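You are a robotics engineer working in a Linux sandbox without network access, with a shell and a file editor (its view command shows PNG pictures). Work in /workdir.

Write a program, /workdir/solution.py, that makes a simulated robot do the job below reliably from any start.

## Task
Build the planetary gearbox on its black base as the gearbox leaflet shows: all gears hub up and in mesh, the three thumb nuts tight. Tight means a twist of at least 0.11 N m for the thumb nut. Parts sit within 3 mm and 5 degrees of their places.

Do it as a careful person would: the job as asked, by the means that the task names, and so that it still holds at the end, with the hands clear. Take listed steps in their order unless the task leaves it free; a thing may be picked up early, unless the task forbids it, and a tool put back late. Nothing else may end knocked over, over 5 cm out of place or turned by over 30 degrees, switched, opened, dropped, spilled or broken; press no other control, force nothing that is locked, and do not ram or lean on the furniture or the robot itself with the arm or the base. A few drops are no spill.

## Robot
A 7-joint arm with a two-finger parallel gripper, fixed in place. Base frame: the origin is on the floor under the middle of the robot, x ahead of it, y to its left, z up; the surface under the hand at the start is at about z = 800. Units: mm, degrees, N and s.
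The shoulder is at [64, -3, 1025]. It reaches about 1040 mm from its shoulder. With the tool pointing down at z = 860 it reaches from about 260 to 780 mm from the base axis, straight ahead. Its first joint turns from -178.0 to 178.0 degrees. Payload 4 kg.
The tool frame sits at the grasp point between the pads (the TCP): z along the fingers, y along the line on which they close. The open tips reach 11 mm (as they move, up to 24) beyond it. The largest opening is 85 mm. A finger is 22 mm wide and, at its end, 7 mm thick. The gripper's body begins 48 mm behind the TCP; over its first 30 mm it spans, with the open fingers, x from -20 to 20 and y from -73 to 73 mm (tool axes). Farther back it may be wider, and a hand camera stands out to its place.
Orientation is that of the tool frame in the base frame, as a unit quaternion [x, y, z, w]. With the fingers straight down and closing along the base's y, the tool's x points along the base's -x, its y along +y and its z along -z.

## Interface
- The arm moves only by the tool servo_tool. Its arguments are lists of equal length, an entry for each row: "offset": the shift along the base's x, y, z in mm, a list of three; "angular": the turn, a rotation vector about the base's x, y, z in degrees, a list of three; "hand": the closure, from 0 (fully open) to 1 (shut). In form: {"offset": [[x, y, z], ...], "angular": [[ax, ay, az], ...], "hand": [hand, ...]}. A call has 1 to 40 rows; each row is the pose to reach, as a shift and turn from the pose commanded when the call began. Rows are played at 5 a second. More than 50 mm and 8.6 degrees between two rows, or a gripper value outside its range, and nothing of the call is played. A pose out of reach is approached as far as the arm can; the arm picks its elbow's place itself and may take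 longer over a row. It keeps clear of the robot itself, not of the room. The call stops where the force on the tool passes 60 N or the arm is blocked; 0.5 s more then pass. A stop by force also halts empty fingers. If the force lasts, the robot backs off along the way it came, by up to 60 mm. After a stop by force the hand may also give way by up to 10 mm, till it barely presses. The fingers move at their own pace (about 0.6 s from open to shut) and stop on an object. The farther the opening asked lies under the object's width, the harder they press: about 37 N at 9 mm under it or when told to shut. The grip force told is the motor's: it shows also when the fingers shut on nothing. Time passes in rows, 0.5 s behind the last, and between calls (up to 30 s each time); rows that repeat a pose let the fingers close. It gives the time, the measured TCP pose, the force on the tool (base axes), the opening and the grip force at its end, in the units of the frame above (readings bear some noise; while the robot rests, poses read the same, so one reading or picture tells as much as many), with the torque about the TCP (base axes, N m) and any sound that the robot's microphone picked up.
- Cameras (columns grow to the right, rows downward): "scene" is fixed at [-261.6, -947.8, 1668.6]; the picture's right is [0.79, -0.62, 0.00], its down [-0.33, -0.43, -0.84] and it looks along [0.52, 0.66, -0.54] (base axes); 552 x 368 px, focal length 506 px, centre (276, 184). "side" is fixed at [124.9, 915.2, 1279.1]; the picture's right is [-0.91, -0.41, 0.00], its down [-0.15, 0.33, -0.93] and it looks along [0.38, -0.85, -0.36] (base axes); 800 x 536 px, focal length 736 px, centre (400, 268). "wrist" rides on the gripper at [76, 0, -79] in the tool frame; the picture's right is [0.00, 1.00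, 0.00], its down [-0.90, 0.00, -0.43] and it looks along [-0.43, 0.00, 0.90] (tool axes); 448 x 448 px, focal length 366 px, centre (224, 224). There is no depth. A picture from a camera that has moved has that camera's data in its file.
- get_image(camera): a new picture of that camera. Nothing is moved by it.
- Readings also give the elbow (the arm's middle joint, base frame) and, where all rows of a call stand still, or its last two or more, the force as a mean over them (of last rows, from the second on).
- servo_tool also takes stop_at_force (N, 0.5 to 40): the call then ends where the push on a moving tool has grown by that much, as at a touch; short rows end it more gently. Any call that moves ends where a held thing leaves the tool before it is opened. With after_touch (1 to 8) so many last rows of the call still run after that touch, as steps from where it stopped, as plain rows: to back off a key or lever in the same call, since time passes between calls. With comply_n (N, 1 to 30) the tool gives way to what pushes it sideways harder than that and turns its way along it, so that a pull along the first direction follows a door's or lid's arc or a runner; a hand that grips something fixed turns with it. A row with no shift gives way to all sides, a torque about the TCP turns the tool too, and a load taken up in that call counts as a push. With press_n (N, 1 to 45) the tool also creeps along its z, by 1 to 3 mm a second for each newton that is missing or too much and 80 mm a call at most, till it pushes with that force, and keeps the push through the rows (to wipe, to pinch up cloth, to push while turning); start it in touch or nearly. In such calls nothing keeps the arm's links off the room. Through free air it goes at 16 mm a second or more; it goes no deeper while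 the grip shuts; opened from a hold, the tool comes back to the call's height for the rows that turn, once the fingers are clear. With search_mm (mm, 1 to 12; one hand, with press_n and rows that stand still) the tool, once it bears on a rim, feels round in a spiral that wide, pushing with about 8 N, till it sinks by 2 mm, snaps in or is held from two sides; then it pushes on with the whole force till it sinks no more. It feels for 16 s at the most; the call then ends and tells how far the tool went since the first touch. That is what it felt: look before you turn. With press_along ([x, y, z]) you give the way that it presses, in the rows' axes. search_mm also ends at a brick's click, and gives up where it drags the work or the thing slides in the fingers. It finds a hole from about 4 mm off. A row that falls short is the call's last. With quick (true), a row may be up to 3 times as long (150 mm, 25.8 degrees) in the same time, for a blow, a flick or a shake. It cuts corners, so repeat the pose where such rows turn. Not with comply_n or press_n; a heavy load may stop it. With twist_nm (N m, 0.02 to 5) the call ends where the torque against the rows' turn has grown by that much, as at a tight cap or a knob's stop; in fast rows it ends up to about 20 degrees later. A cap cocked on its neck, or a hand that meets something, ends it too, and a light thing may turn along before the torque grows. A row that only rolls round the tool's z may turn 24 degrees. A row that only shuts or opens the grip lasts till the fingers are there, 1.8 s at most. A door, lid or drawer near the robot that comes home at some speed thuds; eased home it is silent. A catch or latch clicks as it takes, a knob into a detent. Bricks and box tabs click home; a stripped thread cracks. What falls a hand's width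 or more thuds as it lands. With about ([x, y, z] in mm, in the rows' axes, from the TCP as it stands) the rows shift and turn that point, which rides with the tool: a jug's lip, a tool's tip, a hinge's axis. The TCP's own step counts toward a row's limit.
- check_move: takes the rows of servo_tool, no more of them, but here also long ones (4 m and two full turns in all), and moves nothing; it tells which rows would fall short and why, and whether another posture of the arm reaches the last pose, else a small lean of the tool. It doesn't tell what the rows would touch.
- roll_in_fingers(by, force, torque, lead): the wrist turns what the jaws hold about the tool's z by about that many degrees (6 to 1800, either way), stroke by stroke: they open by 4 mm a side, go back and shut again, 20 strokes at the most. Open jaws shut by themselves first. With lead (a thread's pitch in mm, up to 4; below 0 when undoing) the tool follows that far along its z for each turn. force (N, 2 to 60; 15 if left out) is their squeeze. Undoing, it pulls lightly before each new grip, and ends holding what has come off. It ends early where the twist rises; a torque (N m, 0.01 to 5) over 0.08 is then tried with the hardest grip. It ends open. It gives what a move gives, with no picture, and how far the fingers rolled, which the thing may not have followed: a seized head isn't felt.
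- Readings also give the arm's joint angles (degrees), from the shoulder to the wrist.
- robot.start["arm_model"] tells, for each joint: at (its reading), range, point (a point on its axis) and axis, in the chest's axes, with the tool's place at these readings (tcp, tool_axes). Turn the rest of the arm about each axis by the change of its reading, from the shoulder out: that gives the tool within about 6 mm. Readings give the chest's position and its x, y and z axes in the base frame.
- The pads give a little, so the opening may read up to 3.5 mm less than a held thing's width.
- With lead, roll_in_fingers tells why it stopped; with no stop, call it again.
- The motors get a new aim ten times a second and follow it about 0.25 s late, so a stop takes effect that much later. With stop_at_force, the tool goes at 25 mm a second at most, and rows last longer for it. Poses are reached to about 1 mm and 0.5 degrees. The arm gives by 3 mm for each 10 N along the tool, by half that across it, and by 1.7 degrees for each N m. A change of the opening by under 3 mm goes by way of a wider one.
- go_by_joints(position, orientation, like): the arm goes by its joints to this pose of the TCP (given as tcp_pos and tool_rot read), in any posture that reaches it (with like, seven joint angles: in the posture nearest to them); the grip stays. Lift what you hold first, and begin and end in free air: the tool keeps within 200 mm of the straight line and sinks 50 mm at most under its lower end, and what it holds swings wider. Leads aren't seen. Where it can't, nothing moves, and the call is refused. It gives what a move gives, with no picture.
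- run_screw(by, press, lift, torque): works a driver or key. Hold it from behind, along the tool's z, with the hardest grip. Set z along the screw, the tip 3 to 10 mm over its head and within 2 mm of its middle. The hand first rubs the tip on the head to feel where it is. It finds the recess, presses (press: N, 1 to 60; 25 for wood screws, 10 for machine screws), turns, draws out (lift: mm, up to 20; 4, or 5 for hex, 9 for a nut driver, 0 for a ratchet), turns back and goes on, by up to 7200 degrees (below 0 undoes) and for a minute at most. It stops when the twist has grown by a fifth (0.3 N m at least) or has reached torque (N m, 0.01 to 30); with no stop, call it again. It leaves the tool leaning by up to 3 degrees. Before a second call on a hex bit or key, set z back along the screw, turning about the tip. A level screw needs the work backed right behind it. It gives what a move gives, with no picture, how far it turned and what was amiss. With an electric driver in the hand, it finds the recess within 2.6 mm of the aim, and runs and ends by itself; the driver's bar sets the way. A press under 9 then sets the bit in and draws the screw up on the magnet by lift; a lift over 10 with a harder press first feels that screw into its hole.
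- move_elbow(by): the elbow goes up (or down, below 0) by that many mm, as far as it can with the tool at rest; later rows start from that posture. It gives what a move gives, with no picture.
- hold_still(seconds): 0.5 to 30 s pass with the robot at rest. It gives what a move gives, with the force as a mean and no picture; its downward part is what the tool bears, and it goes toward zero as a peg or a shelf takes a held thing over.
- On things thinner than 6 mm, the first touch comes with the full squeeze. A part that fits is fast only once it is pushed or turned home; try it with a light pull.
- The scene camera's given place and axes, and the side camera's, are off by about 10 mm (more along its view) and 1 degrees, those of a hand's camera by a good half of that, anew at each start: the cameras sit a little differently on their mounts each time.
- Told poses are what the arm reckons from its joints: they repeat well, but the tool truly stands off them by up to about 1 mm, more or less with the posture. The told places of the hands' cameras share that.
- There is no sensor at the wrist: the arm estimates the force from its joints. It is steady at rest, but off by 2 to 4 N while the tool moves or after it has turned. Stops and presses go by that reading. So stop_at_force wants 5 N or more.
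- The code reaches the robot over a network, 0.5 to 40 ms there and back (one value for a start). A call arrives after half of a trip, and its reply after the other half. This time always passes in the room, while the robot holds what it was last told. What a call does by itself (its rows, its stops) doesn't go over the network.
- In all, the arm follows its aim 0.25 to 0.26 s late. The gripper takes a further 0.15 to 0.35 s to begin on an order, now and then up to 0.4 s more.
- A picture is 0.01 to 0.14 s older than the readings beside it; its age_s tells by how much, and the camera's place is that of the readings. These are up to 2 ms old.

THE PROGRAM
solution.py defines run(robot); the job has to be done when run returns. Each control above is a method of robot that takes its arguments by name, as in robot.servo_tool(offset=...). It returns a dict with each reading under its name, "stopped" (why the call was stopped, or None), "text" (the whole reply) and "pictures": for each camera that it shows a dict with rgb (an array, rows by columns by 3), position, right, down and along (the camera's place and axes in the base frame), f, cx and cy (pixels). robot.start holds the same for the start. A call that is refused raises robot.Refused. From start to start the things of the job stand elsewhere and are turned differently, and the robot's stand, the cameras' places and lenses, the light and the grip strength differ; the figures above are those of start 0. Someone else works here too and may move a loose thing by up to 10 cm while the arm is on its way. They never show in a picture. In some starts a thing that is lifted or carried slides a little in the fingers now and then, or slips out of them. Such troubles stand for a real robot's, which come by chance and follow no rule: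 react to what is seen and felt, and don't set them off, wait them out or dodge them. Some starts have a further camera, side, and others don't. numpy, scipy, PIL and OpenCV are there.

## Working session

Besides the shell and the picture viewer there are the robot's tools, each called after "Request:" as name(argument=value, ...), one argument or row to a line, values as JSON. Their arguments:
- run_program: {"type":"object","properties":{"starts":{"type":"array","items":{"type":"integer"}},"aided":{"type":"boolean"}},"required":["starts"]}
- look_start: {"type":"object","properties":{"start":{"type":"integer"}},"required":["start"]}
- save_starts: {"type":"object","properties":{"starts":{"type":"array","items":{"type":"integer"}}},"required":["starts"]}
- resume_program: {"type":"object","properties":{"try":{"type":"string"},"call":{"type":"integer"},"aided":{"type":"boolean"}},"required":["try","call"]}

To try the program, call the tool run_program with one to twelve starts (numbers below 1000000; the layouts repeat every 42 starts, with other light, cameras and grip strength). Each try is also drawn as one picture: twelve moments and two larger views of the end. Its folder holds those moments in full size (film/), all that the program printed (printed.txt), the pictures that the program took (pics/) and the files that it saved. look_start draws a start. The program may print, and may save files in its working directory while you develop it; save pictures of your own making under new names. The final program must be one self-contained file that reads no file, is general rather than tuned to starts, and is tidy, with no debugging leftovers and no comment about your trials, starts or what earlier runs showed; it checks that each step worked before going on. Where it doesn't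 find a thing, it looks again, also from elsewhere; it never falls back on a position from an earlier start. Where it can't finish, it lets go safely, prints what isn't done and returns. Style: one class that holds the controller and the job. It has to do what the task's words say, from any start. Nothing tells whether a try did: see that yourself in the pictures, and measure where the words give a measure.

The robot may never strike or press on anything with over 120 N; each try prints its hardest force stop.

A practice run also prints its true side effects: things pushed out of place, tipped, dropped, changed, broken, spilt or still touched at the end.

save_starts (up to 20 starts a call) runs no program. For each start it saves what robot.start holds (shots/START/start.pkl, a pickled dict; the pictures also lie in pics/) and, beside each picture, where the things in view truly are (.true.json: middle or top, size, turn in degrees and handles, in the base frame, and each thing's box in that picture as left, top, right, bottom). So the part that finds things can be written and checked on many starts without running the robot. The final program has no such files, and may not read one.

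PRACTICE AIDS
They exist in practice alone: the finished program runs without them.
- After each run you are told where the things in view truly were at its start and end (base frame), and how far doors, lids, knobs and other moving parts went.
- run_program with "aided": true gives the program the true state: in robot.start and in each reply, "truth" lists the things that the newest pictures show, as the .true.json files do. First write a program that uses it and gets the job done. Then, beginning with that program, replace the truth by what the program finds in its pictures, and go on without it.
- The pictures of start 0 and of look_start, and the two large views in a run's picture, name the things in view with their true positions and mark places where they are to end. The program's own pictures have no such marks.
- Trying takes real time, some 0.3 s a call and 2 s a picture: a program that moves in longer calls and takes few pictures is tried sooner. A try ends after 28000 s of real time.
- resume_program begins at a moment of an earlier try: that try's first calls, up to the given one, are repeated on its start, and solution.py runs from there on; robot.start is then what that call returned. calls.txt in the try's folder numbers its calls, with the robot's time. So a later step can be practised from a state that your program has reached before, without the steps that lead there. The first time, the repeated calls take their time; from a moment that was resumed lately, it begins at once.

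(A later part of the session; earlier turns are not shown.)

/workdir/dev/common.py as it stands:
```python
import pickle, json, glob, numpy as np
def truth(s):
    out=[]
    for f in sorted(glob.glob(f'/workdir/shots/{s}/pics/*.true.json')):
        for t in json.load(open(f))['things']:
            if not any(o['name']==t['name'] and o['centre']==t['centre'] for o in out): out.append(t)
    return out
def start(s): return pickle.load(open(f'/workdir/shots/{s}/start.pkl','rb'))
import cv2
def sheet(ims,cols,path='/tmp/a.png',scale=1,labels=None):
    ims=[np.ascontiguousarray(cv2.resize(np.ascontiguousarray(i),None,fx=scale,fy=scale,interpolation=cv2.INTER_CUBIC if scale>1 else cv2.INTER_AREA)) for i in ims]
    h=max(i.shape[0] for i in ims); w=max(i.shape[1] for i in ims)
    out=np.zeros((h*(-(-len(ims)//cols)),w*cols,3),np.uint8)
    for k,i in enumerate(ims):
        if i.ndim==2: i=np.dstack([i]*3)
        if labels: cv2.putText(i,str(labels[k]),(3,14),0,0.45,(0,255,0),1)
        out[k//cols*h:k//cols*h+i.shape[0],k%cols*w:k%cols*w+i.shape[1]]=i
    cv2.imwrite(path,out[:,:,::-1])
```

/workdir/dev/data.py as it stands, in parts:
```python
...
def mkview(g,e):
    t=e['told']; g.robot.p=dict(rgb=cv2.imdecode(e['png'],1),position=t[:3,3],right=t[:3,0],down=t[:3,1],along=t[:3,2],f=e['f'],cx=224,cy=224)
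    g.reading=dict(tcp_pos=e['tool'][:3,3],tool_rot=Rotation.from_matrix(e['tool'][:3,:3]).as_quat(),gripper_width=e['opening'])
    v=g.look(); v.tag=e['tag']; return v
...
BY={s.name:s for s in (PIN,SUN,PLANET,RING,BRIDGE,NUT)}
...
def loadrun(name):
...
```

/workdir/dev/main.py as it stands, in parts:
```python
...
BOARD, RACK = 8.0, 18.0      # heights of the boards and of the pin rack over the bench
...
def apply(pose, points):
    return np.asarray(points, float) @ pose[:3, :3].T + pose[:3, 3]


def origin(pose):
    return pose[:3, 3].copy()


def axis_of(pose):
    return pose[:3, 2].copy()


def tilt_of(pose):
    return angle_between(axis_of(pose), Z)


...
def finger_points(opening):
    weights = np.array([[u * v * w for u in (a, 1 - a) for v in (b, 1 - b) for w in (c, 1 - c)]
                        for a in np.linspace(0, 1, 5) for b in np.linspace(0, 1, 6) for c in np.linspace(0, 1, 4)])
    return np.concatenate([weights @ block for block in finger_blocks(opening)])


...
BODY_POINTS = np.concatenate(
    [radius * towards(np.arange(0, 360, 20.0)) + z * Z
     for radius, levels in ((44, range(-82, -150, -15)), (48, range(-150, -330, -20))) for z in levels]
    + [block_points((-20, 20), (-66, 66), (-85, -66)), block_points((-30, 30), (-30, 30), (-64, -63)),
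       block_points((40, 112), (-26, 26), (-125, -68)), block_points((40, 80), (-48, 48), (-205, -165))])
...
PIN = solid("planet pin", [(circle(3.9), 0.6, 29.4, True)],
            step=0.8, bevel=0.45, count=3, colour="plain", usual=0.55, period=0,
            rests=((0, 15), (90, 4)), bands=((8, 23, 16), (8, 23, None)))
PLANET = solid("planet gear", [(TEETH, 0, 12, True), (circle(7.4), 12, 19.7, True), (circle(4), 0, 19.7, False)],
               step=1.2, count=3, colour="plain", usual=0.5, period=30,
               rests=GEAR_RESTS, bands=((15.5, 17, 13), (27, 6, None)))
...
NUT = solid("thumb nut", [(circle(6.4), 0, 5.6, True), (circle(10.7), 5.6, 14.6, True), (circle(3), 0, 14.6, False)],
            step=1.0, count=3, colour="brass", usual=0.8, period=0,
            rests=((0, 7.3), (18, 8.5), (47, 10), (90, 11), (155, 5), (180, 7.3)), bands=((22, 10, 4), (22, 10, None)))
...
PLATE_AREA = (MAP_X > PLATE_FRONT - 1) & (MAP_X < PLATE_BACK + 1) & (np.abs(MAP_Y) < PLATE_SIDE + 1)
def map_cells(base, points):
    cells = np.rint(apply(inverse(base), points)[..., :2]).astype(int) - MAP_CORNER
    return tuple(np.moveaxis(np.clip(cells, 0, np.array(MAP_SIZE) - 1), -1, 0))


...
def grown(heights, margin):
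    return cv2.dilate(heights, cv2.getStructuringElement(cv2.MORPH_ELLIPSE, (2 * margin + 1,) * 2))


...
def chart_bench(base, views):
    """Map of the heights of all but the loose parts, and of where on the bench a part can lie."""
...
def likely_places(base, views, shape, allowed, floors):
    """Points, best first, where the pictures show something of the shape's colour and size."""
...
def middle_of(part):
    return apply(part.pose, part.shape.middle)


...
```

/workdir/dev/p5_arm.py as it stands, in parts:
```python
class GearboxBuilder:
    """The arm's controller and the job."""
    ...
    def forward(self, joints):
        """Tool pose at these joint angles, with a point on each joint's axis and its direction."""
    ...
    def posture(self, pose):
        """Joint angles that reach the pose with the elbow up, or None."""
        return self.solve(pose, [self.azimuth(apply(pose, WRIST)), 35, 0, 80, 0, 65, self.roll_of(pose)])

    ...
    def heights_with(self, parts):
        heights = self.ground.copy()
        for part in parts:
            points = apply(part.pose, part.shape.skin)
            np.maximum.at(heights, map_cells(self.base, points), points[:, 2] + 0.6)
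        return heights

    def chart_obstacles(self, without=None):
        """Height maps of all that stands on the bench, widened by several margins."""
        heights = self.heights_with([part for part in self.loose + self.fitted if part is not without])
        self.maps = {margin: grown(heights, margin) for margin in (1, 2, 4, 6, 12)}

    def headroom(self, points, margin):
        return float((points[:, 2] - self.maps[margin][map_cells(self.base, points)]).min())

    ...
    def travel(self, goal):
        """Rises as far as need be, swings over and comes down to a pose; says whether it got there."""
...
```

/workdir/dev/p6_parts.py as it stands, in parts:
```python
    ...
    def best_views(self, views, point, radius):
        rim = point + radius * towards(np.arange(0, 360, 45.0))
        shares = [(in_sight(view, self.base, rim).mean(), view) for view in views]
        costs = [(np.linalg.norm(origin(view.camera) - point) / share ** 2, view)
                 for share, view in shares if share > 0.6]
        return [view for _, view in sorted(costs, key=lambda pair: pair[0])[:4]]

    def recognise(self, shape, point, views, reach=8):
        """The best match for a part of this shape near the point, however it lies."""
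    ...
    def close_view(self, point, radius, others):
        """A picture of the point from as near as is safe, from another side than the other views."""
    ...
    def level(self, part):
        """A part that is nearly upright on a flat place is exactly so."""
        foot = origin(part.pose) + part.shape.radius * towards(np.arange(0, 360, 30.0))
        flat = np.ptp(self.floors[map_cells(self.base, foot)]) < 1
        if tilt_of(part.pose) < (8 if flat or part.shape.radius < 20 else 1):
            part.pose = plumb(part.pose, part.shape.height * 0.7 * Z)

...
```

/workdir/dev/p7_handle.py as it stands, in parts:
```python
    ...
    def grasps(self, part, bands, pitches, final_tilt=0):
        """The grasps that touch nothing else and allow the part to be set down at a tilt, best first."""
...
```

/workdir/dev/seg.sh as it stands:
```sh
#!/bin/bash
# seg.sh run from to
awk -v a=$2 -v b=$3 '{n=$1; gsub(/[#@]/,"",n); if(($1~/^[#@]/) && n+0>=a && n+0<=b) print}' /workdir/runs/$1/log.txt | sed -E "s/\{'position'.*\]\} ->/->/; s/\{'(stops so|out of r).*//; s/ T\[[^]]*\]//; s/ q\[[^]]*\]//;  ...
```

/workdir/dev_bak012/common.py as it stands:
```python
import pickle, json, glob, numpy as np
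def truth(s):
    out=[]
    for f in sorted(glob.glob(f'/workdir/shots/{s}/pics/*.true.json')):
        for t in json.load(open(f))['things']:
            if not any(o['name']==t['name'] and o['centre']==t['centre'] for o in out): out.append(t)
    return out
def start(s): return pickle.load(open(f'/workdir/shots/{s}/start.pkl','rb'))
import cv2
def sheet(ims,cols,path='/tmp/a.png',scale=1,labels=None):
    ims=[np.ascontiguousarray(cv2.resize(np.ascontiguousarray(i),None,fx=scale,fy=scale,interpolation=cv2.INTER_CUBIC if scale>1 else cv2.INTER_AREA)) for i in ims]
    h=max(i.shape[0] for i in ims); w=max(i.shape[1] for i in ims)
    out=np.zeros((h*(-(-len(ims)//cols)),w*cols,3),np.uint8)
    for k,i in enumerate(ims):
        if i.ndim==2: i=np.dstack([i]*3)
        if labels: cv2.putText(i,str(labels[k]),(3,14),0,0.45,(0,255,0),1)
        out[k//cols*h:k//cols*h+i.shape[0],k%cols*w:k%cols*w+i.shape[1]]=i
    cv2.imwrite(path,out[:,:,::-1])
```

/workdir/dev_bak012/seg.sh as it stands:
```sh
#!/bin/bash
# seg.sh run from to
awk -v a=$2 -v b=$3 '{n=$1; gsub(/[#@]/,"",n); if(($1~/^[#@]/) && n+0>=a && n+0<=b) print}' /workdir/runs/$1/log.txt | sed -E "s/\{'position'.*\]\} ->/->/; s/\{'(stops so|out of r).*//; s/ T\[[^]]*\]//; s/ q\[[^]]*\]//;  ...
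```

```bash
cd /workdir/dev; ./seg.sh 014_start43 82 90; ./seg.sh 014_start43 246 267; grep -A14 "^@131 v56 SURVEY" ../runs/014_start43/log.txt | grep pin;  grep -A18 "^@235 v102 SURVEY" ../runs/014_start43/log.txt | grep pin; export OMP_NUM_THREADS=1 OPENBLAS_NUM_THREADS=1; cat > v.py <<'E'
from data import *
g,E=loadrun('014_start43')
last=None
for k,e in enumerate(E):
    t=[(tuple(t['centre'])) for t in e['truth'] if t['name']=='planet pin' and t['centre'][2]>830]
    if t and t!=last: print(k,e['n'],t); last=t
ks=[36,57,58,59,106,107,108,109,110,112,123,124]
sheet([mkview(g,E[k]).image for k in ks],4,labels=ks,scale=.85)
E
python3 v.py
```

```text
 #82 147.2 servo 3r [0. 0. 0.] [-0. 0. -0.] -> [336.7, 106.2, 839.8] F[0.0, 0.4, -0.3] w8.1/19.9 
@83 v36 CHECK_GRIP planet pin [-0.48 0. -0.01] [ 0. 0.19 -0.25] 1.11
 #84 148.7 servo 4r [ 0. 0. 30.] [-0. 0. -0.] -> [336.5, 106.3, 870.4] F[-0.3, -0.8, -1.0] w8.1/20.0 
@84 v36 PICK True planet pin [336.8 106.04 814.72] pitch 0.00 roll -6.83 gap 11 w 8.10 20.00
 #85 150.2 servo 5r [ 0. 0. 75.] [-0. 0. -0.] -> [336.6, 106.6, 945.8] F[0.5, 0.2, -0.4] w8.1/19.7 
 #86 152.9 go_by {} -> [526.0, 227.7, 945.2] F[1.5, 1.7, -0.3] w8.1/19.6 
 #87 154.0 servo 3r [ 0. 0. -25.36] [ 0. -0. -0.] -> [525.7, 227.3, 919.7] F[0.0, 1.1, -0.9] w0.0/16.0 
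@87 v36 INSERT False
 #88 155.0 servo 3r [ 0. 0. 23.96] [ 0. -0. -0.] -> [526.2, 227.5, 930.9] F[0.9, 1.8, 1.8] w0.0/16.4 stopped in row 3: the held thing left the tool; the commanded pose is now the measured on
 #89 156.9 servo 3r [0. 0. 0.] [-0. -0. 0.] -> [526.2, 227.0, 931.0] F[1.6, 1.1, 2.2] w85.5/0.1 
 #90 157.8 servo 2r [ 0. 0. 15.] [-0. -0. 0.] -> [525.0, 227.2, 944.4] F[0.7, 1.7, -0.8] w85.2/0.1 
 #246 439.8 servo 3r [0. 0. 0.] [-0. 0. -0.] -> [590.2, 392.4, 841.3] F[2.3, -1.6, 1.1] w8.1/19.3 
@247 v106 CHECK_GRIP planet pin [-0.02 0. -0. ] [ 0. 0.12 -0.05] 0.60
 #248 441.2 servo 4r [ 0. 0. 30.] [-0. 0. -0.] -> [590.2, 392.1, 871.3] F[1.9, -2.2, 1.8] w8.1/20.1 
@248 v106 PICK True planet pin [590.29 391.79 815.6 ] pitch 0.00 roll -4.61 gap 11 w 8.10 20.10
 #249 442.8 servo 5r [ 0. 0. 60.] [-0. 0. -0.] -> [590.1, 392.1, 931.0] F[0.7, -2.2, 0.0] w8.1/20.0 
 #250 447.0 go_by {} -> [525.0, 226.7, 931.3] F[1.5, -1.6, 1.4] w8.1/19.7 
 #251 448.0 servo 2r [ 0. 0. -10.6] [0. 0. 0.] -> [525.2, 226.8, 920.9] F[1.1, -2.7, 0.4] w8.1/20.0 
@252 v107 CHECK_GRIP planet pin [-0.03 0. 0. ] [-0. 0.07 0.31] 0.80
 #253 449.4 servo 4r [ -0. 0.08 -10. ] [-0.1 -0. 0.3] {'stop': 10} -> [525.6, 227.4, 914.5] F[1.1, -1.1, 6.0] w8.1/20.1 
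 #254 451.6 servo 15r [ 0. 0. -22.36] [ 0. 0. -0.] {'stop': 9} -> [527.1, 230.5, 909.6] F[-1.4, 2.7, 0.5] w8.1/19.3 stopped in row 8: TOUCH 
 #255 454.0 servo 12r [ 0. 0. -17.46] [ 0. 0. -0.] {'stop': 9} -> [530.2, 232.7, 904.1] F[0.8, 0.6, 0.7] w8.1/20.0 stopped in row 9: TOUCH 
@255 v107 LOWER 6.98
 #256 471.1 servo 3r [0. 0. 0.] [ 0. 0. -0.] {'press_n': 8, 'search_mm': 4} -> [530.2, 232.1, 903.4] F[2.7, -0.2, 7.7] w8.1/20.1 {'the tool went since the first touch': [0.0, -0.7, -0.5]}
 #257 473.6 servo 9r [ 0. 0. -11.29] [ 0. -0. 0.] {'stop': 9} -> [530.3, 232.6, 898.4] F[0.3, 0.3, 0.3] w8.1/19.4 stopped in row 9: TOUCH 
 #258 475.2 servo 5r [ 0. 0. -6.29] [ 0. -0. 0.] {'stop': 9} -> [531.3, 232.7, 898.5] F[-1.1, 0.1, 1.7] w8.1/19.7 stopped in row 5: TOUCH 
@258 v107 LOWER 1.39
@258 v107 INSERT True
 #259 476.7 servo 3r [0. 0. 0.] [ 0. -0. 0.] -> [531.3, 232.6, 898.8] F[-1.0, -0.7, 2.1] w12.0/0.1 
 #260 478.2 servo 5r [-1.61 -1.11 47.96] [ 0. -0. 0.] -> [529.4, 231.9, 947.3] F[-0.5, -0.4, 0.1] w12.0/0.0 
 #262 480.2 servo 3r [0. 0. 0.] [ 0. -0. 0.] -> [529.5, 232.1, 946.1] F[-0.7, -0.8, 0.4] w84.8/0.1 
 #263 481.1 servo 2r [ 0. 0. 15.] [ 0. -0. 0.] -> [529.7, 231.9, 961.3] F[-0.4, 0.6, 0.4] w84.8/0.2 
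 #264 485.1 go_by {} -> [547.1, 234.1, 977.5] F[0.9, 0.6, 0.1] w84.8/0.1 
 #266 485.9 go_by {} -> [547.1, 234.0, 977.4] F[1.0, 0.6, 0.2] w84.8/0.1 
@267 v110 CONFIRM False planet pin -0.23
@267 v110 EMPTY_HAND None
      planet pin [524. 186. 881.] t1 s0.97 
      planet pin [491. 205. 881.] t5 s0.88 
      planet pin [591. 392. 815.] t0 s0.84 
      planet pin [523. 215. 887.] t90 s0.82 
      planet pin [676. 299. 816.] t1 s0.77 
      planet pin [590. 392. 816.] t1 s1.11 
      planet pin [524. 216. 871.] t90 s0.81 
      planet pin [521. 426. 834.] t6 s0.75 
      planet pin [489. 206. 880.] t1 s0.63 
      planet pin [525. 185. 881.] t2 s0.61 
      planet pin [561. 318. 805.] t90 s0.60 
      planet pin [519. 486. 834.] t1 s0.47
37 93 [(524.0, 216.0, 870.0)]
107 252 [(525.0, 226.0, 895.0), (524.0, 216.0, 870.0)]
108 261 [(532.0, 232.0, 881.0), (522.0, 214.0, 870.0)]
```

View /tmp/a.png

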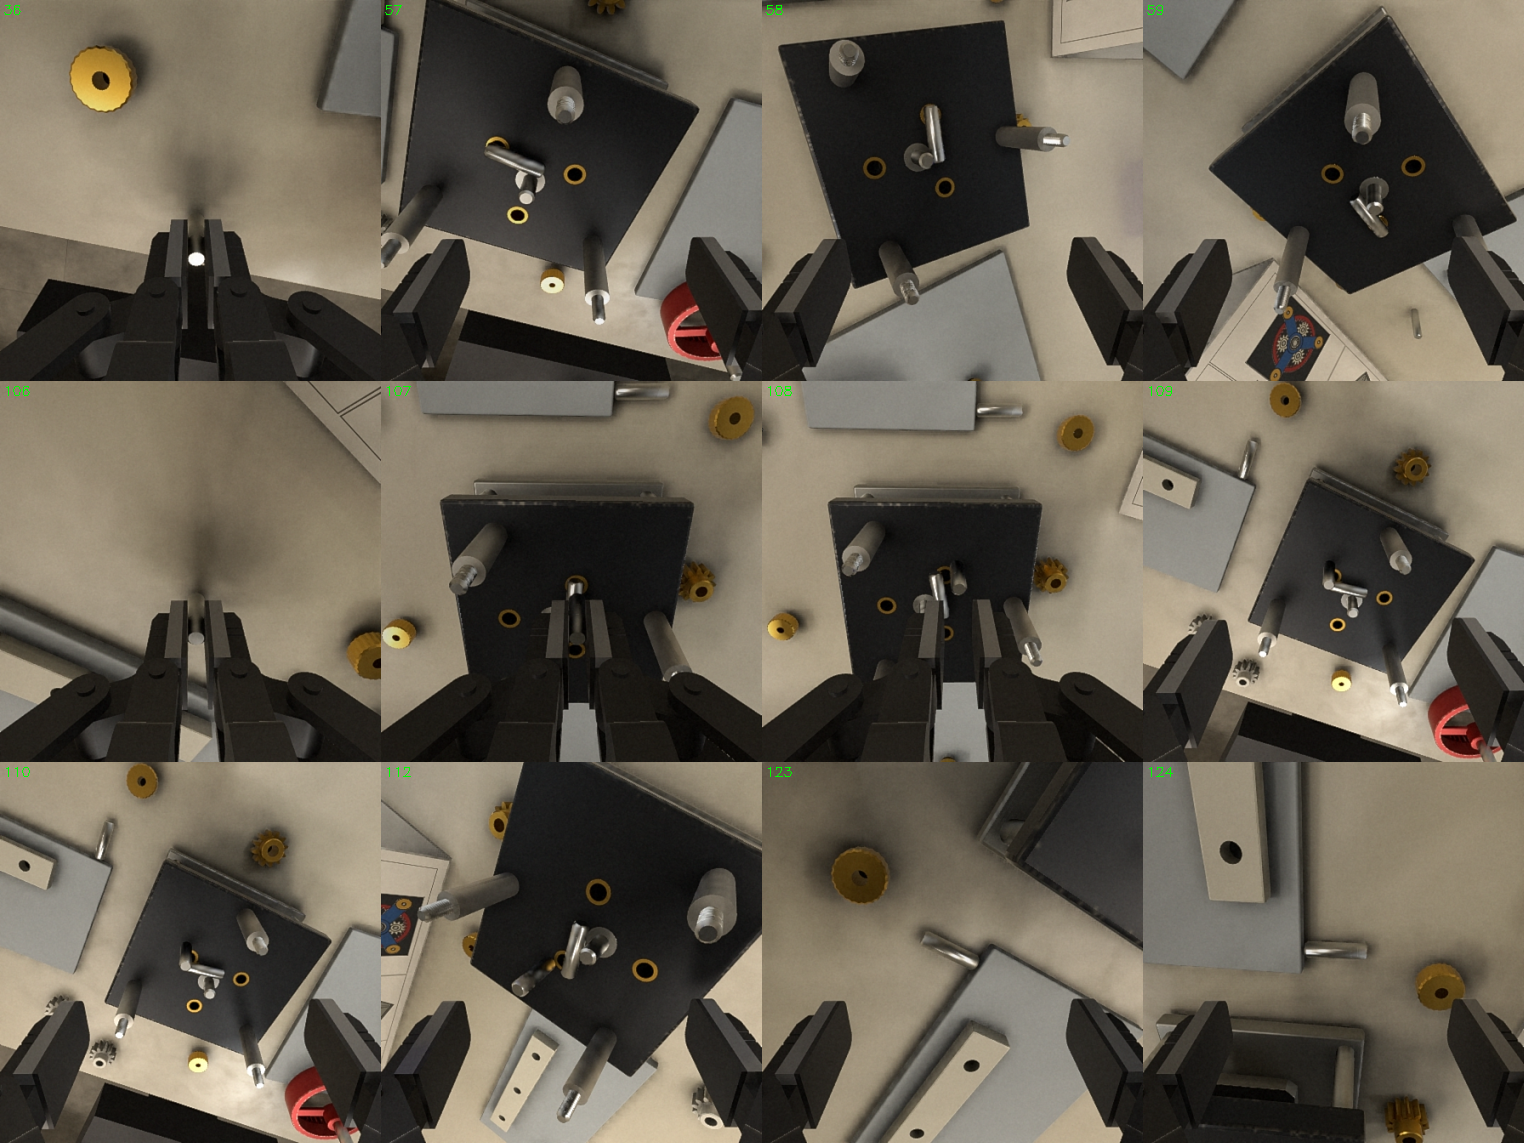

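```bash
cd /workdir/dev; export OMP_NUM_THREADS=1 OPENBLAS_NUM_THREADS=1; cat > t16.py <<'E'
# slips: where and when
import re,glob,sys,numpy as np
for d in sorted(sum((glob.glob(f'/workdir/runs/{a}_start*') for a in sys.argv[1:]),[])):
    L=open(d+'/log.txt').read().split('\n'); held=None; name=''; base=None; n=0; out=[]
    for l in L:
        if 'FIND_BASE' in l: base=np.array(re.search(r'\[(.*?)\]',l).group(1).split(),float)
        m=re.search(r'CHECK_GRIP (\w+ \w+)',l)
        if m: name=m.group(1)
        m=re.match(r'\s+#(\d+) ([\d.]+) (\w+).*-> \[(.*?)\].* w([\d.]+)/([\d.]+)',l)
        if not m: continue
        k,t,c,p,w,f=int(m[1]),float(m[2]),m[3],np.array(m[4].split(','),float),float(m[5]),float(m[6])
        if held is None and f>5 and w>4: held=(t,p); n+=1; grip=f
        elif held is not None and f>5 and w<4:
            out.append(f'   #{k} {name} {c} t {last[0]-held[0]:.1f}..{t-held[0]:.1f} rise {last[1][2]-held[1][2]:.0f}..{p[2]-held[1][2]:.0f} from base {np.linalg.norm((last[1]-base)[:2]):.0f}..{np.linalg.norm((p-base)[:2]):.0f}'); held=None
        elif f<3: held=None
        last=(t,p)
    print(d.split('/')[-1],'grasps',n,'grip',grip); print('\n'.join(out),end='\n' if out else '')
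E
python3 t16.py 011 012 013 014
```

```text
Traceback (most recent call last):
  File "/workdir/dev/t16.py", line 17, in <module>
    print(d.split('/')[-1],'grasps',n,'grip',grip); print('\n'.join(out),end='\n' if out else '')
                                             ^^^^
NameError: name 'grip' is not defined
```

```bash
cd /workdir/dev; export OMP_NUM_THREADS=1 OPENBLAS_NUM_THREADS=1; ./seg.sh 014_start62 719 734; cat > v.py <<'E'
from data import *
g,E=loadrun('014_start62')
last=None
for k,e in enumerate(E[:275]):
    t=[(tuple(t['centre'])) for t in e['truth'] if t['name']=='thumb nut' and t['centre'][2]<880]
    if k>235 and t and t!=last: print(k,e['n'],t); last=t
ks=[246,247,248,249,271,272,273]
ims=[mkview(g,E[k]).image for k in ks]
g,E=loadrun('014_start63'); k2=[84,151,152,216,217]
ims+=[mkview(g,E[k]).image for k in k2]
sheet(ims,4,labels=ks+k2,scale=.85)
E
python3 v.py
```

```text
 #719 1513.6 servo 2r [-4.81 -9.25 -8.98] [-0. 0. 0.6] -> [612.3, -175.3, 856.1] F[3.3, -0.6, 4.2] w33.3/0.1 
 #720 1515.7 servo 8r [-10.08 -24.12 -21.74] [ 0. -0. -0.] {'stop': 10} -> [601.9, -200.3, 834.1] F[-0.9, 1.4, -0.1] w33.3/0.1 
 #721 1517.2 servo 3r [0. 0. 0.] [ 0. -0. -0.] -> [602.0, -200.1, 834.2] F[-0.9, 2.5, -0.9] w21.6/26.4 
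@722 v247 CHECK_GRIP thumb nut [-0.09 0. -0.01] [0.88 0.03 1.05] 0.82
 #723 1518.7 servo 4r [ 0. 0. 30.] [ 0. -0. -0.] -> [601.9, -200.2, 864.0] F[-2.2, 0.2, -2.3] w21.6/26.3 
@723 v247 PICK True thumb nut [ 595.83 -215.26 818.95] pitch 40.00 roll -114.66 gap 11 w 21.60 26.30
 #724 1520.0 servo 4r [ 0. 0. 51.13] [ 0. -0. -0.] -> [602.2, -200.5, 914.8] F[-0.6, 1.2, -0.6] w21.6/26.4 
 #725 1522.8 go_by {} -> [557.5, -200.8, 858.0] F[-0.1, 0.4, -5.7] w21.6/26.2 
 #726 1525.7 go_by {} -> [595.8, -230.4, 916.3] F[-1.5, 0.1, -5.0] w21.6/26.7 
 #727 1527.2 servo 5r [ 0. 0. -60.] [-0. -0. -0.] -> [596.1, -230.4, 854.9] F[0.1, -0.8, -4.4] w21.6/27.0 
@728 v248 CHECK_GRIP thumb nut [-0.16 0. -0.01] [0.84 0.06 1. ] 0.72
 #729 1528.6 servo 4r [ 0.36 -0.1 -14.13] [0.1 0. 1.3] {'stop': 10} -> [595.9, -230.2, 841.5] F[-0.7, 1.1, -2.1] w20.4/26.7 
 #730 1529.6 servo 11r [ 0. 0. -11.21] [-0. 0. 0.] {'stop': 9} -> [596.5, -230.4, 839.8] F[1.4, -0.9, 1.1] w0.0/20.4 stopped in row 3: the held thing left the tool; the commanded pose is now
 #731 1531.9 servo 9r [ 0. 0. -9.51] [-0. -0. -0.] {'stop': 9} -> [596.3, -230.5, 833.4] F[-0.7, -1.0, 5.5] w0.0/16.9 
@731 v248 LOWER -1.86
 #732 1533.8 servo 3r [0. 0. 0.] [-0. -0. -0.] -> [596.3, -230.4, 833.4] F[-0.1, 0.1, -1.4] w32.1/0.0 
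 #733 1535.4 servo 5r [ 3.41 -30.67 36.77] [-0. -0. -0.] -> [599.7, -261.5, 866.9] F[0.0, 0.6, -0.9] w32.1/0.0 
@733 v248 SET_DOWN True
 #734 1537.3 servo 3r [0. 0. 0.] [-0. -0. -0.] -> [599.7, -261.4, 866.8] F[0.2, 1.9, -0.4] w85.2/0.0 
236 677 [(704.0, -100.0, 807.0)]
241 695 [(704.0, -100.0, 808.0)]
242 700 [(593.0, -215.0, 841.0)]
243 707 [(595.0, -216.0, 819.0)]
248 728 [(594.0, -214.0, 838.0)]
249 737 [(587.0, -88.0, 811.0)]
```

View /tmp/a.png

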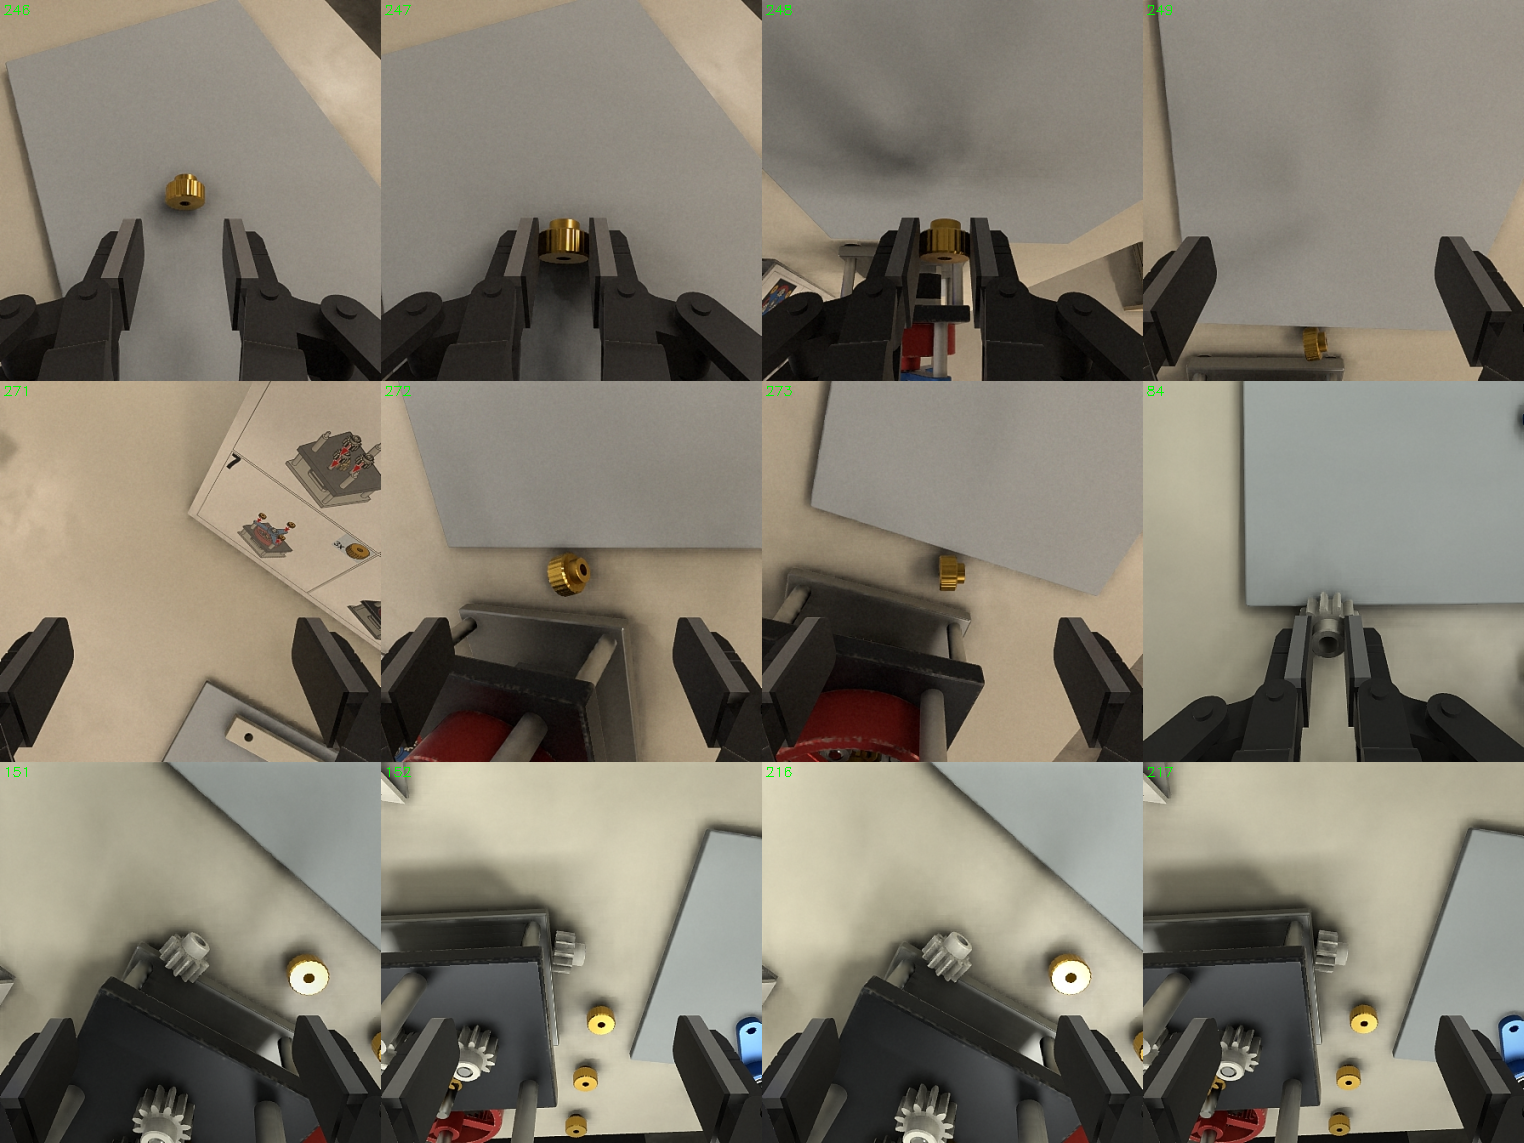

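```bash
cd /workdir/dev; export OMP_NUM_THREADS=1 OPENBLAS_NUM_THREADS=1; sed -i "s/n=0; out=\[\]/n=0; out=[]; grip=0/" t16.py; python3 t16.py 012 013 014; for r in 56 61 58 46; do echo == $r; grep -E "^@.*(False|SURVEY|PLAN_MOVE|FOLLOW)" ../runs/014_start$r/log.txt | grep -v ROLL | cut -c1-130; done
```

```text
012_start1 grasps 20 grip 40.3
012_start11 grasps 2 grip 41.4
012_start2 grasps 18 grip 24.1
012_start26 grasps 20 grip 27.0
012_start3 grasps 12 grip 21.5
012_start33 grasps 19 grip 21.8
012_start40 grasps 14 grip 24.4
012_start41 grasps 15 grip 30.6
   #163 sun gear servo t 1.4..3.7 rise 29..66 from base 353..162
   #428 thumb nut servo t 0.0..1.4 rise 0..30 from base 227..227
012_start5 grasps 15 grip 29.1
   #297 bearing bridge servo t 0.0..1.4 rise 0..30 from base 388..387
013_start46 grasps 2 grip 28.3
013_start48 grasps 17 grip 39.0
   #489 thumb nut servo t 0.0..1.4 rise 0..30 from base 247..247
013_start49 grasps 14 grip 34.9
013_start52 grasps 20 grip 39.5
   #342 thumb nut go_by t 2.9..5.7 rise 105..118 from base 209..164
   #432 thumb nut servo t 1.4..2.9 rise 30..103 from base 282..282
013_start53 grasps 16 grip 31.8
013_start55 grasps 16 grip 34.2
013_start59 grasps 16 grip 25.8
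   #209 planet gear servo t 1.6..3.8 rise 30..135 from base 178..177
   #388 bearing bridge servo t 1.7..3.6 rise 30..124 from base 402..402
013_start62 grasps 4 grip 26.4
013_start68 grasps 16 grip 23.7
   #333 bearing bridge servo t 1.7..3.4 rise 30..120 from base 379..380
014_start43 grasps 2 grip 19.3
   #87 planet pin servo t 5.7..6.8 rise 105..80 from base 25..25
014_start46 grasps 16 grip 28.4
014_start56 grasps 15 grip 40.0
   #300 bearing bridge go_by t 3.6..5.6 rise 135..138 from base 389..161
   #583 thumb nut go_by t 2.8..5.0 rise 60..91 from base 329..243
   #766 thumb nut go_by t 2.7..4.5 rise 60..109 from base 317..171
014_start58 grasps 13 grip 22.7
014_start60 grasps 13 grip 44.6
014_start61 grasps 13 grip 41.0
   #438 bearing bridge servo t 1.6..3.6 rise 30..132 from base 376..376
014_start62 grasps 15 grip 26.4
   #372 thumb nut go_by t 3.0..6.5 rise 105..123 from base 248..140
   #635 thumb nut servo t 0.0..1.4 rise 0..31 from base 143..142
   #730 thumb nut servo t 11.4..12.4 rise 7..6 from base 236..236
014_start63 grasps 8 grip 26.9
   #287 planet gear servo t 0.0..1.6 rise 0..30 from base 152..152
014_start64 grasps 12 grip 29.2
014_start65 grasps 13 grip 30.4
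== 56
@68 v32 SURVEY 
@300 v89 INSERT False
@341 v109 SURVEY 
@429 v129 PLAN_MOVE [ 567.96 -117.75  839.3 ] tilt 180.0 spin -20.5 part [ 562.34 -115.65  808.46] tilt 0.0 spin -20.0
@433 v130 PICK False thumb nut [ 644.47 -117.45  806.82] pitch 0.00 roll 8.48 gap 11 w 33.20 0.00
@441 v133 INSPECT False thumb nut [ 645.13 -112.32  807.5 ] tilt 19.78 score 0.11 was 0.99
@481 v153 SURVEY 
@481 v153 INSPECT False thumb nut [ 716.87 -185.97  807.31] tilt 0.00 score 0.00 was 1.08
@523 v173 SURVEY 
@523 v173 INSPECT False thumb nut [ 716.33 -185.11  807.94] tilt 0.00 score 0.00 was 1.09
@564 v193 SURVEY 
@583 v197 START_THREAD False
@625 v217 SURVEY 
@625 v217 INSPECT False thumb nut [ 713.26 -173.88  807.48] tilt 0.00 score 0.00 was 1.10
@666 v237 SURVEY 
@666 v237 INSPECT False thumb nut [ 713.46 -173.83  807.28] tilt 0.00 score 0.00 was 1.08
@708 v257 SURVEY 
@708 v257 INSPECT False thumb nut [ 713.53 -174.22  807.3 ] tilt 0.00 score 0.00 was 1.08
@749 v277 SURVEY 
@767 v281 START_THREAD False
@809 v301 SURVEY 
== 61
@71 v32 SURVEY 
@135 v47 INSPECT False planet pin [613.7   60.9  823.64] tilt 91.86 score 0.32 was 0.76
@141 v50 INSPECT False planet pin [392.95  40.6  804.34] tilt 90.26 score 0.21 was 0.62
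@147 v53 INSPECT False planet pin [391.42 156.29 804.68] tilt 90.02 score 0.20 was 0.56
@156 v56 INSPECT False planet pin [ 389.78 -298.86  817.25] tilt 1.08 score 0.16 was 0.53
@164 v59 INSPECT False planet pin [382.28 -60.15 805.81] tilt 89.48 score 0.21 was 0.50
@170 v62 INSPECT False planet pin [ 392.81 -177.96  805.72] tilt 89.54 score 0.26 was 0.49
@210 v82 SURVEY 
@332 v112 INSPECT False planet gear [682.34  32.94 814.95] tilt 89.20 score 0.02 was 1.07
@374 v132 SURVEY 
@438 v149 INSERT False
@479 v169 SURVEY 
== 58
@69 v32 SURVEY 
@309 v92 PLAN_MOVE [ 574.08 -263.56  839.92] tilt 170.0 spin -29.3 part [ 574.92 -264.03  810.04] tilt 0.0 spin -20.0
@369 v104 PICK False thumb nut [467.72 -26.32 808.17] pitch 0.00 roll -43.19 gap 11 w 32.80 0.10
@407 v113 INSPECT False thumb nut [469.47 -21.72 811.78] tilt 48.28 score 0.02 was 0.99
@447 v133 SURVEY 
== 46
@70 v32 SURVEY 
@77 v34 PLAN_MOVE [457.07 229.68 843.55] tilt 170.0 spin 21.9 part [457.82 229.98 801.57] tilt 0.0 spin 20.0
@261 v78 PLAN_MOVE [475.37 398.3  841.2 ] tilt 160.0 spin 34.5 part [477.81 399.98 801.42] tilt 0.0 spin 80.0
@360 v102 PLAN_MOVE [ 586.92 -214.7   839.15] tilt 170.0 spin -19.1 part [ 587.84 -215.02  809.27] tilt 0.0 spin -60.0
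@440 v119 PLAN_MOVE [ 585.74 -214.38  839.91] tilt 160.0 spin -16.9 part [ 587.84 -215.02  809.27] tilt 0.0 spin -0.0
```

```bash
cd /workdir/dev; export OMP_NUM_THREADS=1 OPENBLAS_NUM_THREADS=1; grep -E "^   #(479|480|482|483|562|563|565|566|567) " ../runs/014_start56/log.txt | sed -E 's/ F\[.*w/ w/' | cut -c1-170;  grep -A3 -E "^@(481|564|749) .*SURVEY" ../runs/014_start56/log.txt | cut -c1-120; cat >> data.py <<'E'
def resurvey(name,upto):
    """state after the survey that ended at view `upto`"""
    g,E=loadrun(name); k0=upto
    while E[k0-1]['tag']=='survey' and upto-k0<19: k0-=1
    e=E[upto]; g.base=e['base']; V=[mkview(g,x) for x in E[k0:upto+1]]
    g.fitted=[SimpleNamespace(shape=BY[n],pose=p,score=2) for n,p in e['fitted']]
    g.ground,g.bench_top=chart_bench(g.base,V)
    g.floors=np.where(g.ground>g.bench+RACK+1,np.float32(g.bench),g.ground)
    g.loose=[SimpleNamespace(shape=BY[n],pose=p,score=1) for n,p in E[min(upto+1,len(E)-1)]['parts']]; g.chart_obstacles()
    g.reading=dict(g.reading); g.aim=g.tool; g.reading['joint angles']=g.posture(g.aim)
    return g,E,V
E
cat > v.py <<'E'
from data import *
np.set_printoptions(precision=1,suppress=True,linewidth=200)
g,E,V=resurvey('014_start56',153)
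print(origin(g.aim),g.reading['joint angles'],[(p.shape.name,middle_of(p)) for p in g.loose])
pts=np.r_[finger_points(85),BODY_POINTS]
print('headroom now',g.headroom(apply(g.aim,pts),12))
def tr(pose):
    print('goal',origin(pose),tilt_of(pose),g.posture(pose),g.headroom(apply(pose,pts),12)); r=GearboxBuilder.travel(g,pose); print(r); return False
g.travel=tr; g.glide=lambda *a,**k:True; g.swing_to=lambda *a:True
w=g.way_is_clear
def wc(a,b):
    r=w(a,b); print('  ',origin(g.forward(a)[0]),origin(g.forward(b)[0]),r,[round(g.headroom(apply(g.forward(j)[0],pts),12)) for j in np.linspace(a,b,8)]); return r
g.way_is_clear=wc
g.close_view(np.array([716.87,-185.97,807.31]),NUT.radius,[])
sheet([np.clip((g.ground[::-1,::-1]-g.bench)*2+30,0,255).astype(np.uint8)],1,scale=.6)
E
python3 v.py
```

```text
   #480 1133.7 go_by {} -> [680.4, 485.2, 1018.2] w85.2/0.0 q[38, 55, -1, 29, 1, 71, 0]  
   #482 1144.3 go_by {} -> [706.3, 38.9, 1050.9] w85.2/0.1 q[3, 30, -1, 71, 0, 54, 0]  
   #483 1146.9 go_by {} -> [436.8, -230.3, 1018.8] w85.2/0.0 q[-28, 4, 4, 113, -1, 37, 1]  
   #563 1232.6 go_by {} -> [655.7, 436.2, 1017.7] w85.2/0.0 q[36, 45, 0, 50, 1, 60, 0]  
   #565 1240.8 servo 5r [ 0.    0.   79.74] [0. 0. 0.]  -> [655.9, 435.9, 1097.6] w85.2/0.1 q[36, 45, 0, 34, 0, 76, 0]  
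   #566 1242.7 go_by {} -> [768.7, 126.6, 1003.5] w85.2/0.1 q[11, 56, 3, 26, -3, 87, 1]  
   #567 1244.6 go_by {} -> [718.9, -186.0, 917.9] w85.2/0.0 q[-16, 67, 2, 17, -2, 99, 1]  
@481 v153 SURVEY 
      thumb nut [ 717. -186.  807.] t1 s1.08
@481 v153 INSPECT False thumb nut [ 716.87 -185.97  807.31] tilt 0.00 score 0.00 was 1.08
   #482 1144.3 go_by {} -> [706.3, 38.9, 1050.9] F[-0.2, -1.2, 1.8] T[-0.02, -0.02, 0.18] w85.2/0.1 q[3, 30, -1, 71, 0, 
--
@564 v193 SURVEY 
      thumb nut [ 717. -185.  807.] t1 s1.09
   #565 1240.8 servo 5r [ 0.    0.   79.74] [0. 0. 0.]  -> [655.9, 435.9, 1097.6] F[2.6, 0.0, 1.9] T[-0.28, 0.33, 0.0] w
   #566 1242.7 go_by {} -> [768.7, 126.6, 1003.5] F[0.9, 0.5, 1.0] T[-0.31, 0.18, -0.01] w85.2/0.1 q[11, 56, 3, 26, -3, 
--
@749 v277 SURVEY 
      thumb nut [ 714. -174.  807.] t1 s1.10
   #750 1459.6 servo 5r [ 0.    0.   79.51] [0. 0. 0.]  -> [654.7, 435.9, 1097.9] F[-0.6, -1.3, 0.8] T[0.2, -0.2, -0.01]
   #751 1461.6 go_by {} -> [762.6, 130.2, 1010.6] F[-0.7, -0.8, 0.3] T[0.05, -0.07, -0.09] w85.2/0.1 q[11, 55, 1, 27, -1
[ 680.4  485.2 1018.2] [37.9 54.9  0.  29.4  0.  70.8  0.1] []
headroom now 184.86811905855848
goal [ 718.7 -185.8  873. ] 175.0 [-15.9  70.8   0.   15.8   0.   98.3   0.1] 60.40765601503995
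   [ 680.4  485.2 1018.2] [ 718.4 -185.7  872.9] False [185, 72, -10, -65, -63, 80, 56, 60]
   [ 680.4  485.2 1018.2] [ 716.5 -185.2  887.9] False [185, 76, -6, -58, -55, 91, 68, 75]
   [ 680.4  485.2 1018.2] [ 718.5 -185.7  903. ] False [185, 79, -1, -51, -45, 103, 84, 91]
   [ 680.4  485.2 1018.2] [ 718.7 -185.8  918. ] False [185, 81, 6, -44, -34, 116, 98, 106]
   [ 680.4  485.2 1018.2] [ 718.7 -185.8  918. ] False [185, 81, 6, -44, -34, 116, 98, 106]
   [ 680.4  485.2 1018.2] [ 718.7 -185.8  918. ] False [185, 81, 6, -44, -34, 116, 98, 106]
   [ 680.4  485.2 1018.2] [ 718.7 -185.8  918. ] False [185, 81, 6, -44, -34, 116, 98, 106]
   [ 680.4  485.2 1018.2] [ 718.7 -185.8  918. ] False [185, 81, 6, -44, -34, 116, 98, 106]
   [ 680.4  485.2 1018.2] [ 718.7 -185.8  918. ] False [185, 81, 6, -44, -34, 116, 98, 106]
   [ 680.4  485.2 1018.2] [ 718.7 -185.8  918. ] False [185, 81, 6, -44, -34, 116, 98, 106]
   [ 680.4  485.2 1023. ] [ 718.7 -185.8  918. ] False [190, 85, 9, -42, -31, 117, 99, 106]
   [ 680.4  485.2 1038. ] [ 718.7 -185.8  918. ] False [205, 98, 20, -33, -25, 121, 101, 106]
   [ 680.4  485.2 1053. ] [ 718.7 -185.8  918. ] False [220, 111, 31, -25, -21, 126, 103, 106]
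   [ 680.4  485.2 1053. ] [ 718.7 -185.8  918. ] False [220, 111, 31, -25, -21, 126, 103, 106]
   [ 680.4  485.2 1053. ] [ 718.7 -185.8  918. ] False [220, 111, 31, -25, -21, 126, 103, 106]
   [ 635.9  450.4 1097.8] [ 718.7 -185.8  918. ] False [275, 220, 115, 40, 10, 140, 111, 106]
   [ 635.9  450.4 1097.8] [ 718.7 -185.8  918. ] False [275, 220, 115, 40, 10, 140, 111, 106]
   [ 635.9  450.4 1097.8] [ 718.7 -185.8  918. ] False [275, 220, 115, 40, 10, 140, 111, 106]
   [ 635.9  450.4 1097.8] [ 718.7 -185.8  918. ] False [275, 220, 115, 40, 10, 140, 111, 106]
   [ 635.9  450.4 1097.8] [ 718.7 -185.8  918. ] False [275, 220, 115, 40, 10, 140, 111, 106]
   [ 635.9  450.4 1097.8] [ 718.7 -185.8  918. ] False [275, 220, 115, 40, 10, 140, 111, 106]
   [ 635.9  450.4 1097.8] [ 718.7 -185.8  918. ] False [275, 220, 115, 40, 10, 140, 111, 106]
   [ 635.9  450.4 1097.8] [ 718.7 -185.8  918. ] False [275, 220, 115, 40, 10, 140, 111, 106]
   [ 635.9  450.4 1097.8] [ 718.7 -185.8  918. ] False [275, 220, 115, 40, 10, 140, 111, 106]
   [ 635.9  450.4 1097.8] [ 718.7 -185.8  918. ] False [275, 220, 115, 40, 10, 140, 111, 106]
False
```

```bash
cd /workdir/dev; export OMP_NUM_THREADS=1 OPENBLAS_NUM_THREADS=1; cat > v.py <<'E'
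from data import *
np.set_printoptions(precision=1,suppress=True,linewidth=200)
W={}; ims=[]
for name,upto,ks,sh,c in (('014_start63',215,(216,217),PLANET,[600.68,-21.82,814.13]),('014_start62',270,(272,273),NUT,[588.35,-87.93,811.35]),('014_start43',102,(123,124),PIN,[560.65,318.76,803.19])):
    g,E,V=resurvey(name,upto); g.loose=[SimpleNamespace(shape=BY[n],pose=p,score=1) for n,p in E[ks[-1]]['parts']]
    part=g.recognise(sh,np.array(c),[mkview(g,E[k]) for k in ks],6); g.level(part)
    g.loose=[p for p in g.loose if np.linalg.norm(middle_of(p)-c)>12]; g.chart_obstacles()
    print(name,middle_of(part),axis_of(part.pose),part.score,g.bench,[(p.shape.name,middle_of(p)) for p in g.loose if np.linalg.norm(middle_of(p)-c)<100])
    for tilt in (0,90,180):
        G=list(g.grasps(part,sh.bands,range(-170,181,10),tilt)); print(tilt,len(G),[(round(180-tilt_of(x.hold)),round(180-tilt_of(part.pose@x.hold))) for x in G[:12]])
    W[name]=(g.base,g.ground,g.bench_top,g.floors,[(q.shape.name,q.pose,q.score) for q in g.loose],[(q.shape.name,q.pose,q.score) for q in g.fitted],(sh.name,part.pose))
    r,cc=map_cells(g.base,c); m=np.clip((g.heights_with(g.loose+g.fitted+[part])-g.bench)*3+30,0,255).astype(np.uint8)[r-130:r+130,cc-130:cc+130][::-1,::-1]; ims.append(m)
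pickle.dump(W,open('/tmp/hard.pkl','wb')); sheet(ims,3,scale=1.6)
E
python3 v.py
```

```text
014_start63 [600.7 -21.8 814.1] [-0.2 -1.  -0. ] 0.9622620698614819 800.4767423123774 [('thumb nut', array([535.8, -44.1, 807.8]))]
0 0 []
90 0 []
180 0 []
014_start62 [588.3 -87.9 811.4] [ 0.9  0.3 -0. ] 0.8725845900944768 801.0444664834496 []
0 0 []
90 0 []
180 0 []
014_start43 [560.7 318.8 803.2] [1. 0. 0.] 0.8727435576854217 801.0365442603949 [('thumb nut', array([610.6, 306.5, 810.8]))]
0 0 []
90 0 []
180 0 []
```

View /tmp/a.png

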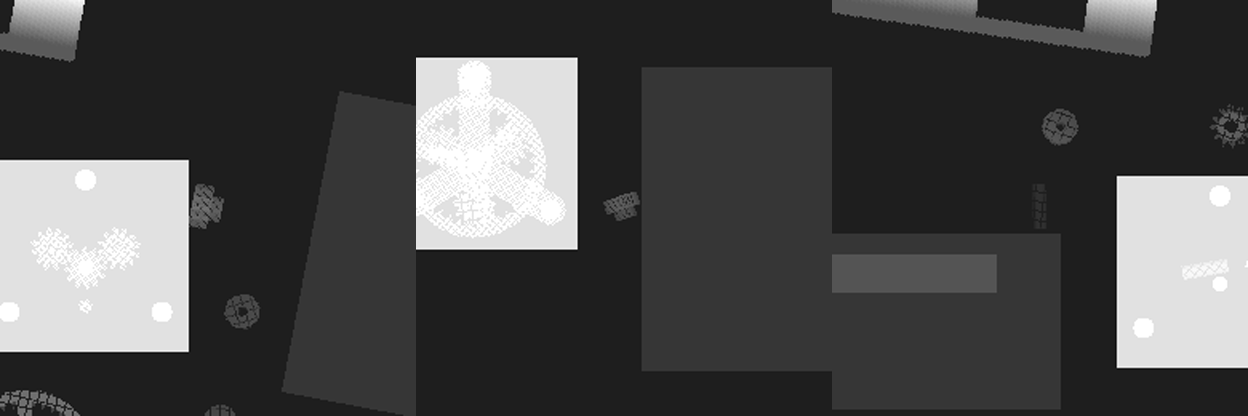

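```bash
cd /workdir/dev; export OMP_NUM_THREADS=1 OPENBLAS_NUM_THREADS=1; cat > v.py <<'E'
from data import *
np.set_printoptions(precision=1,suppress=True,linewidth=200)
for name,ups,sh,cs in (('014_start63',(104,127,192),PLANET,[[600.68,-21.82,814.13]]),('014_start43',(56,151,180),PIN,[[522,214,870.],[532,232,881.]])):
  for upto in ups:
    g,E,V=resurvey(name,upto)
    on_plate = ndimage.binary_erosion(PLATE_AREA, iterations=2)
    g.floors[on_plate] = np.round(grown(g.heights_with(g.fitted), 4))[on_plate]
    P=likely_places(g.base,V,sh,g.bench_top|on_plate,g.floors)
    for c in cs:
        c=np.array(c); d=np.linalg.norm((P-c)[:,:2],axis=1); k=d.argmin()
        a=g.recognise(sh,P[k],V); b=g.recognise(sh,c,V)
        print(name,upto,'rank',k,'off',P[k]-c,'score %.2f'%a.score,middle_of(a),'at truth %.2f'%b.score,middle_of(b),round(tilt_of(b.pose)),len(g.best_views(V,c,sh.radius+4)))
E
python3 v.py
```

```text
014_start63 104 rank 2 off [-25.6  54.9  78.9] score 0.00 [575.1  33.1 893. ] at truth 0.85 [600.4 -21.9 814.1] 90 3
014_start63 127 rank 2 off [-25.6  54.9  78.9] score 0.00 [575.1  33.1 893. ] at truth 0.90 [600.6 -21.8 813.6] 91 3
014_start63 192 rank 15 off [-0.6 -4.  -6.7] score 0.82 [600.6 -21.7 813.8] at truth 0.82 [600.6 -21.7 813.8] 90 4
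014_start43 56 rank 8 off [-2.8 -7.  21. ] score 0.82 [522.8 215.2 887. ] at truth 0.77 [524.4 216.4 870.1] 91 3
014_start43 56 rank 8 off [-12.8 -25.   10. ] score 0.82 [522.8 215.2 887. ] at truth 0.42 [534.  223.8 869.8] 90 3
014_start43 151 rank 6 off [-0.8 -8.  21. ] score 0.93 [525.6 213.6 888.1] at truth 0.79 [522. 215. 871.] 90 3
014_start43 151 rank 6 off [-10.8 -26.   10. ] score 0.93 [525.6 213.6 888.1] at truth 1.18 [531.9 232.6 881.7] 1 3
014_start43 180 rank 8 off [-0.8  9.   3. ] score 0.79 [522.6 215.9 870.1] at truth 0.77 [522.7 215.4 870.2] 90 4
014_start43 180 rank 8 off [-10.8  -9.   -8. ] score 0.79 [522.6 215.9 870.1] at truth 0.98 [532.  233.7 881.3] 1 3
```

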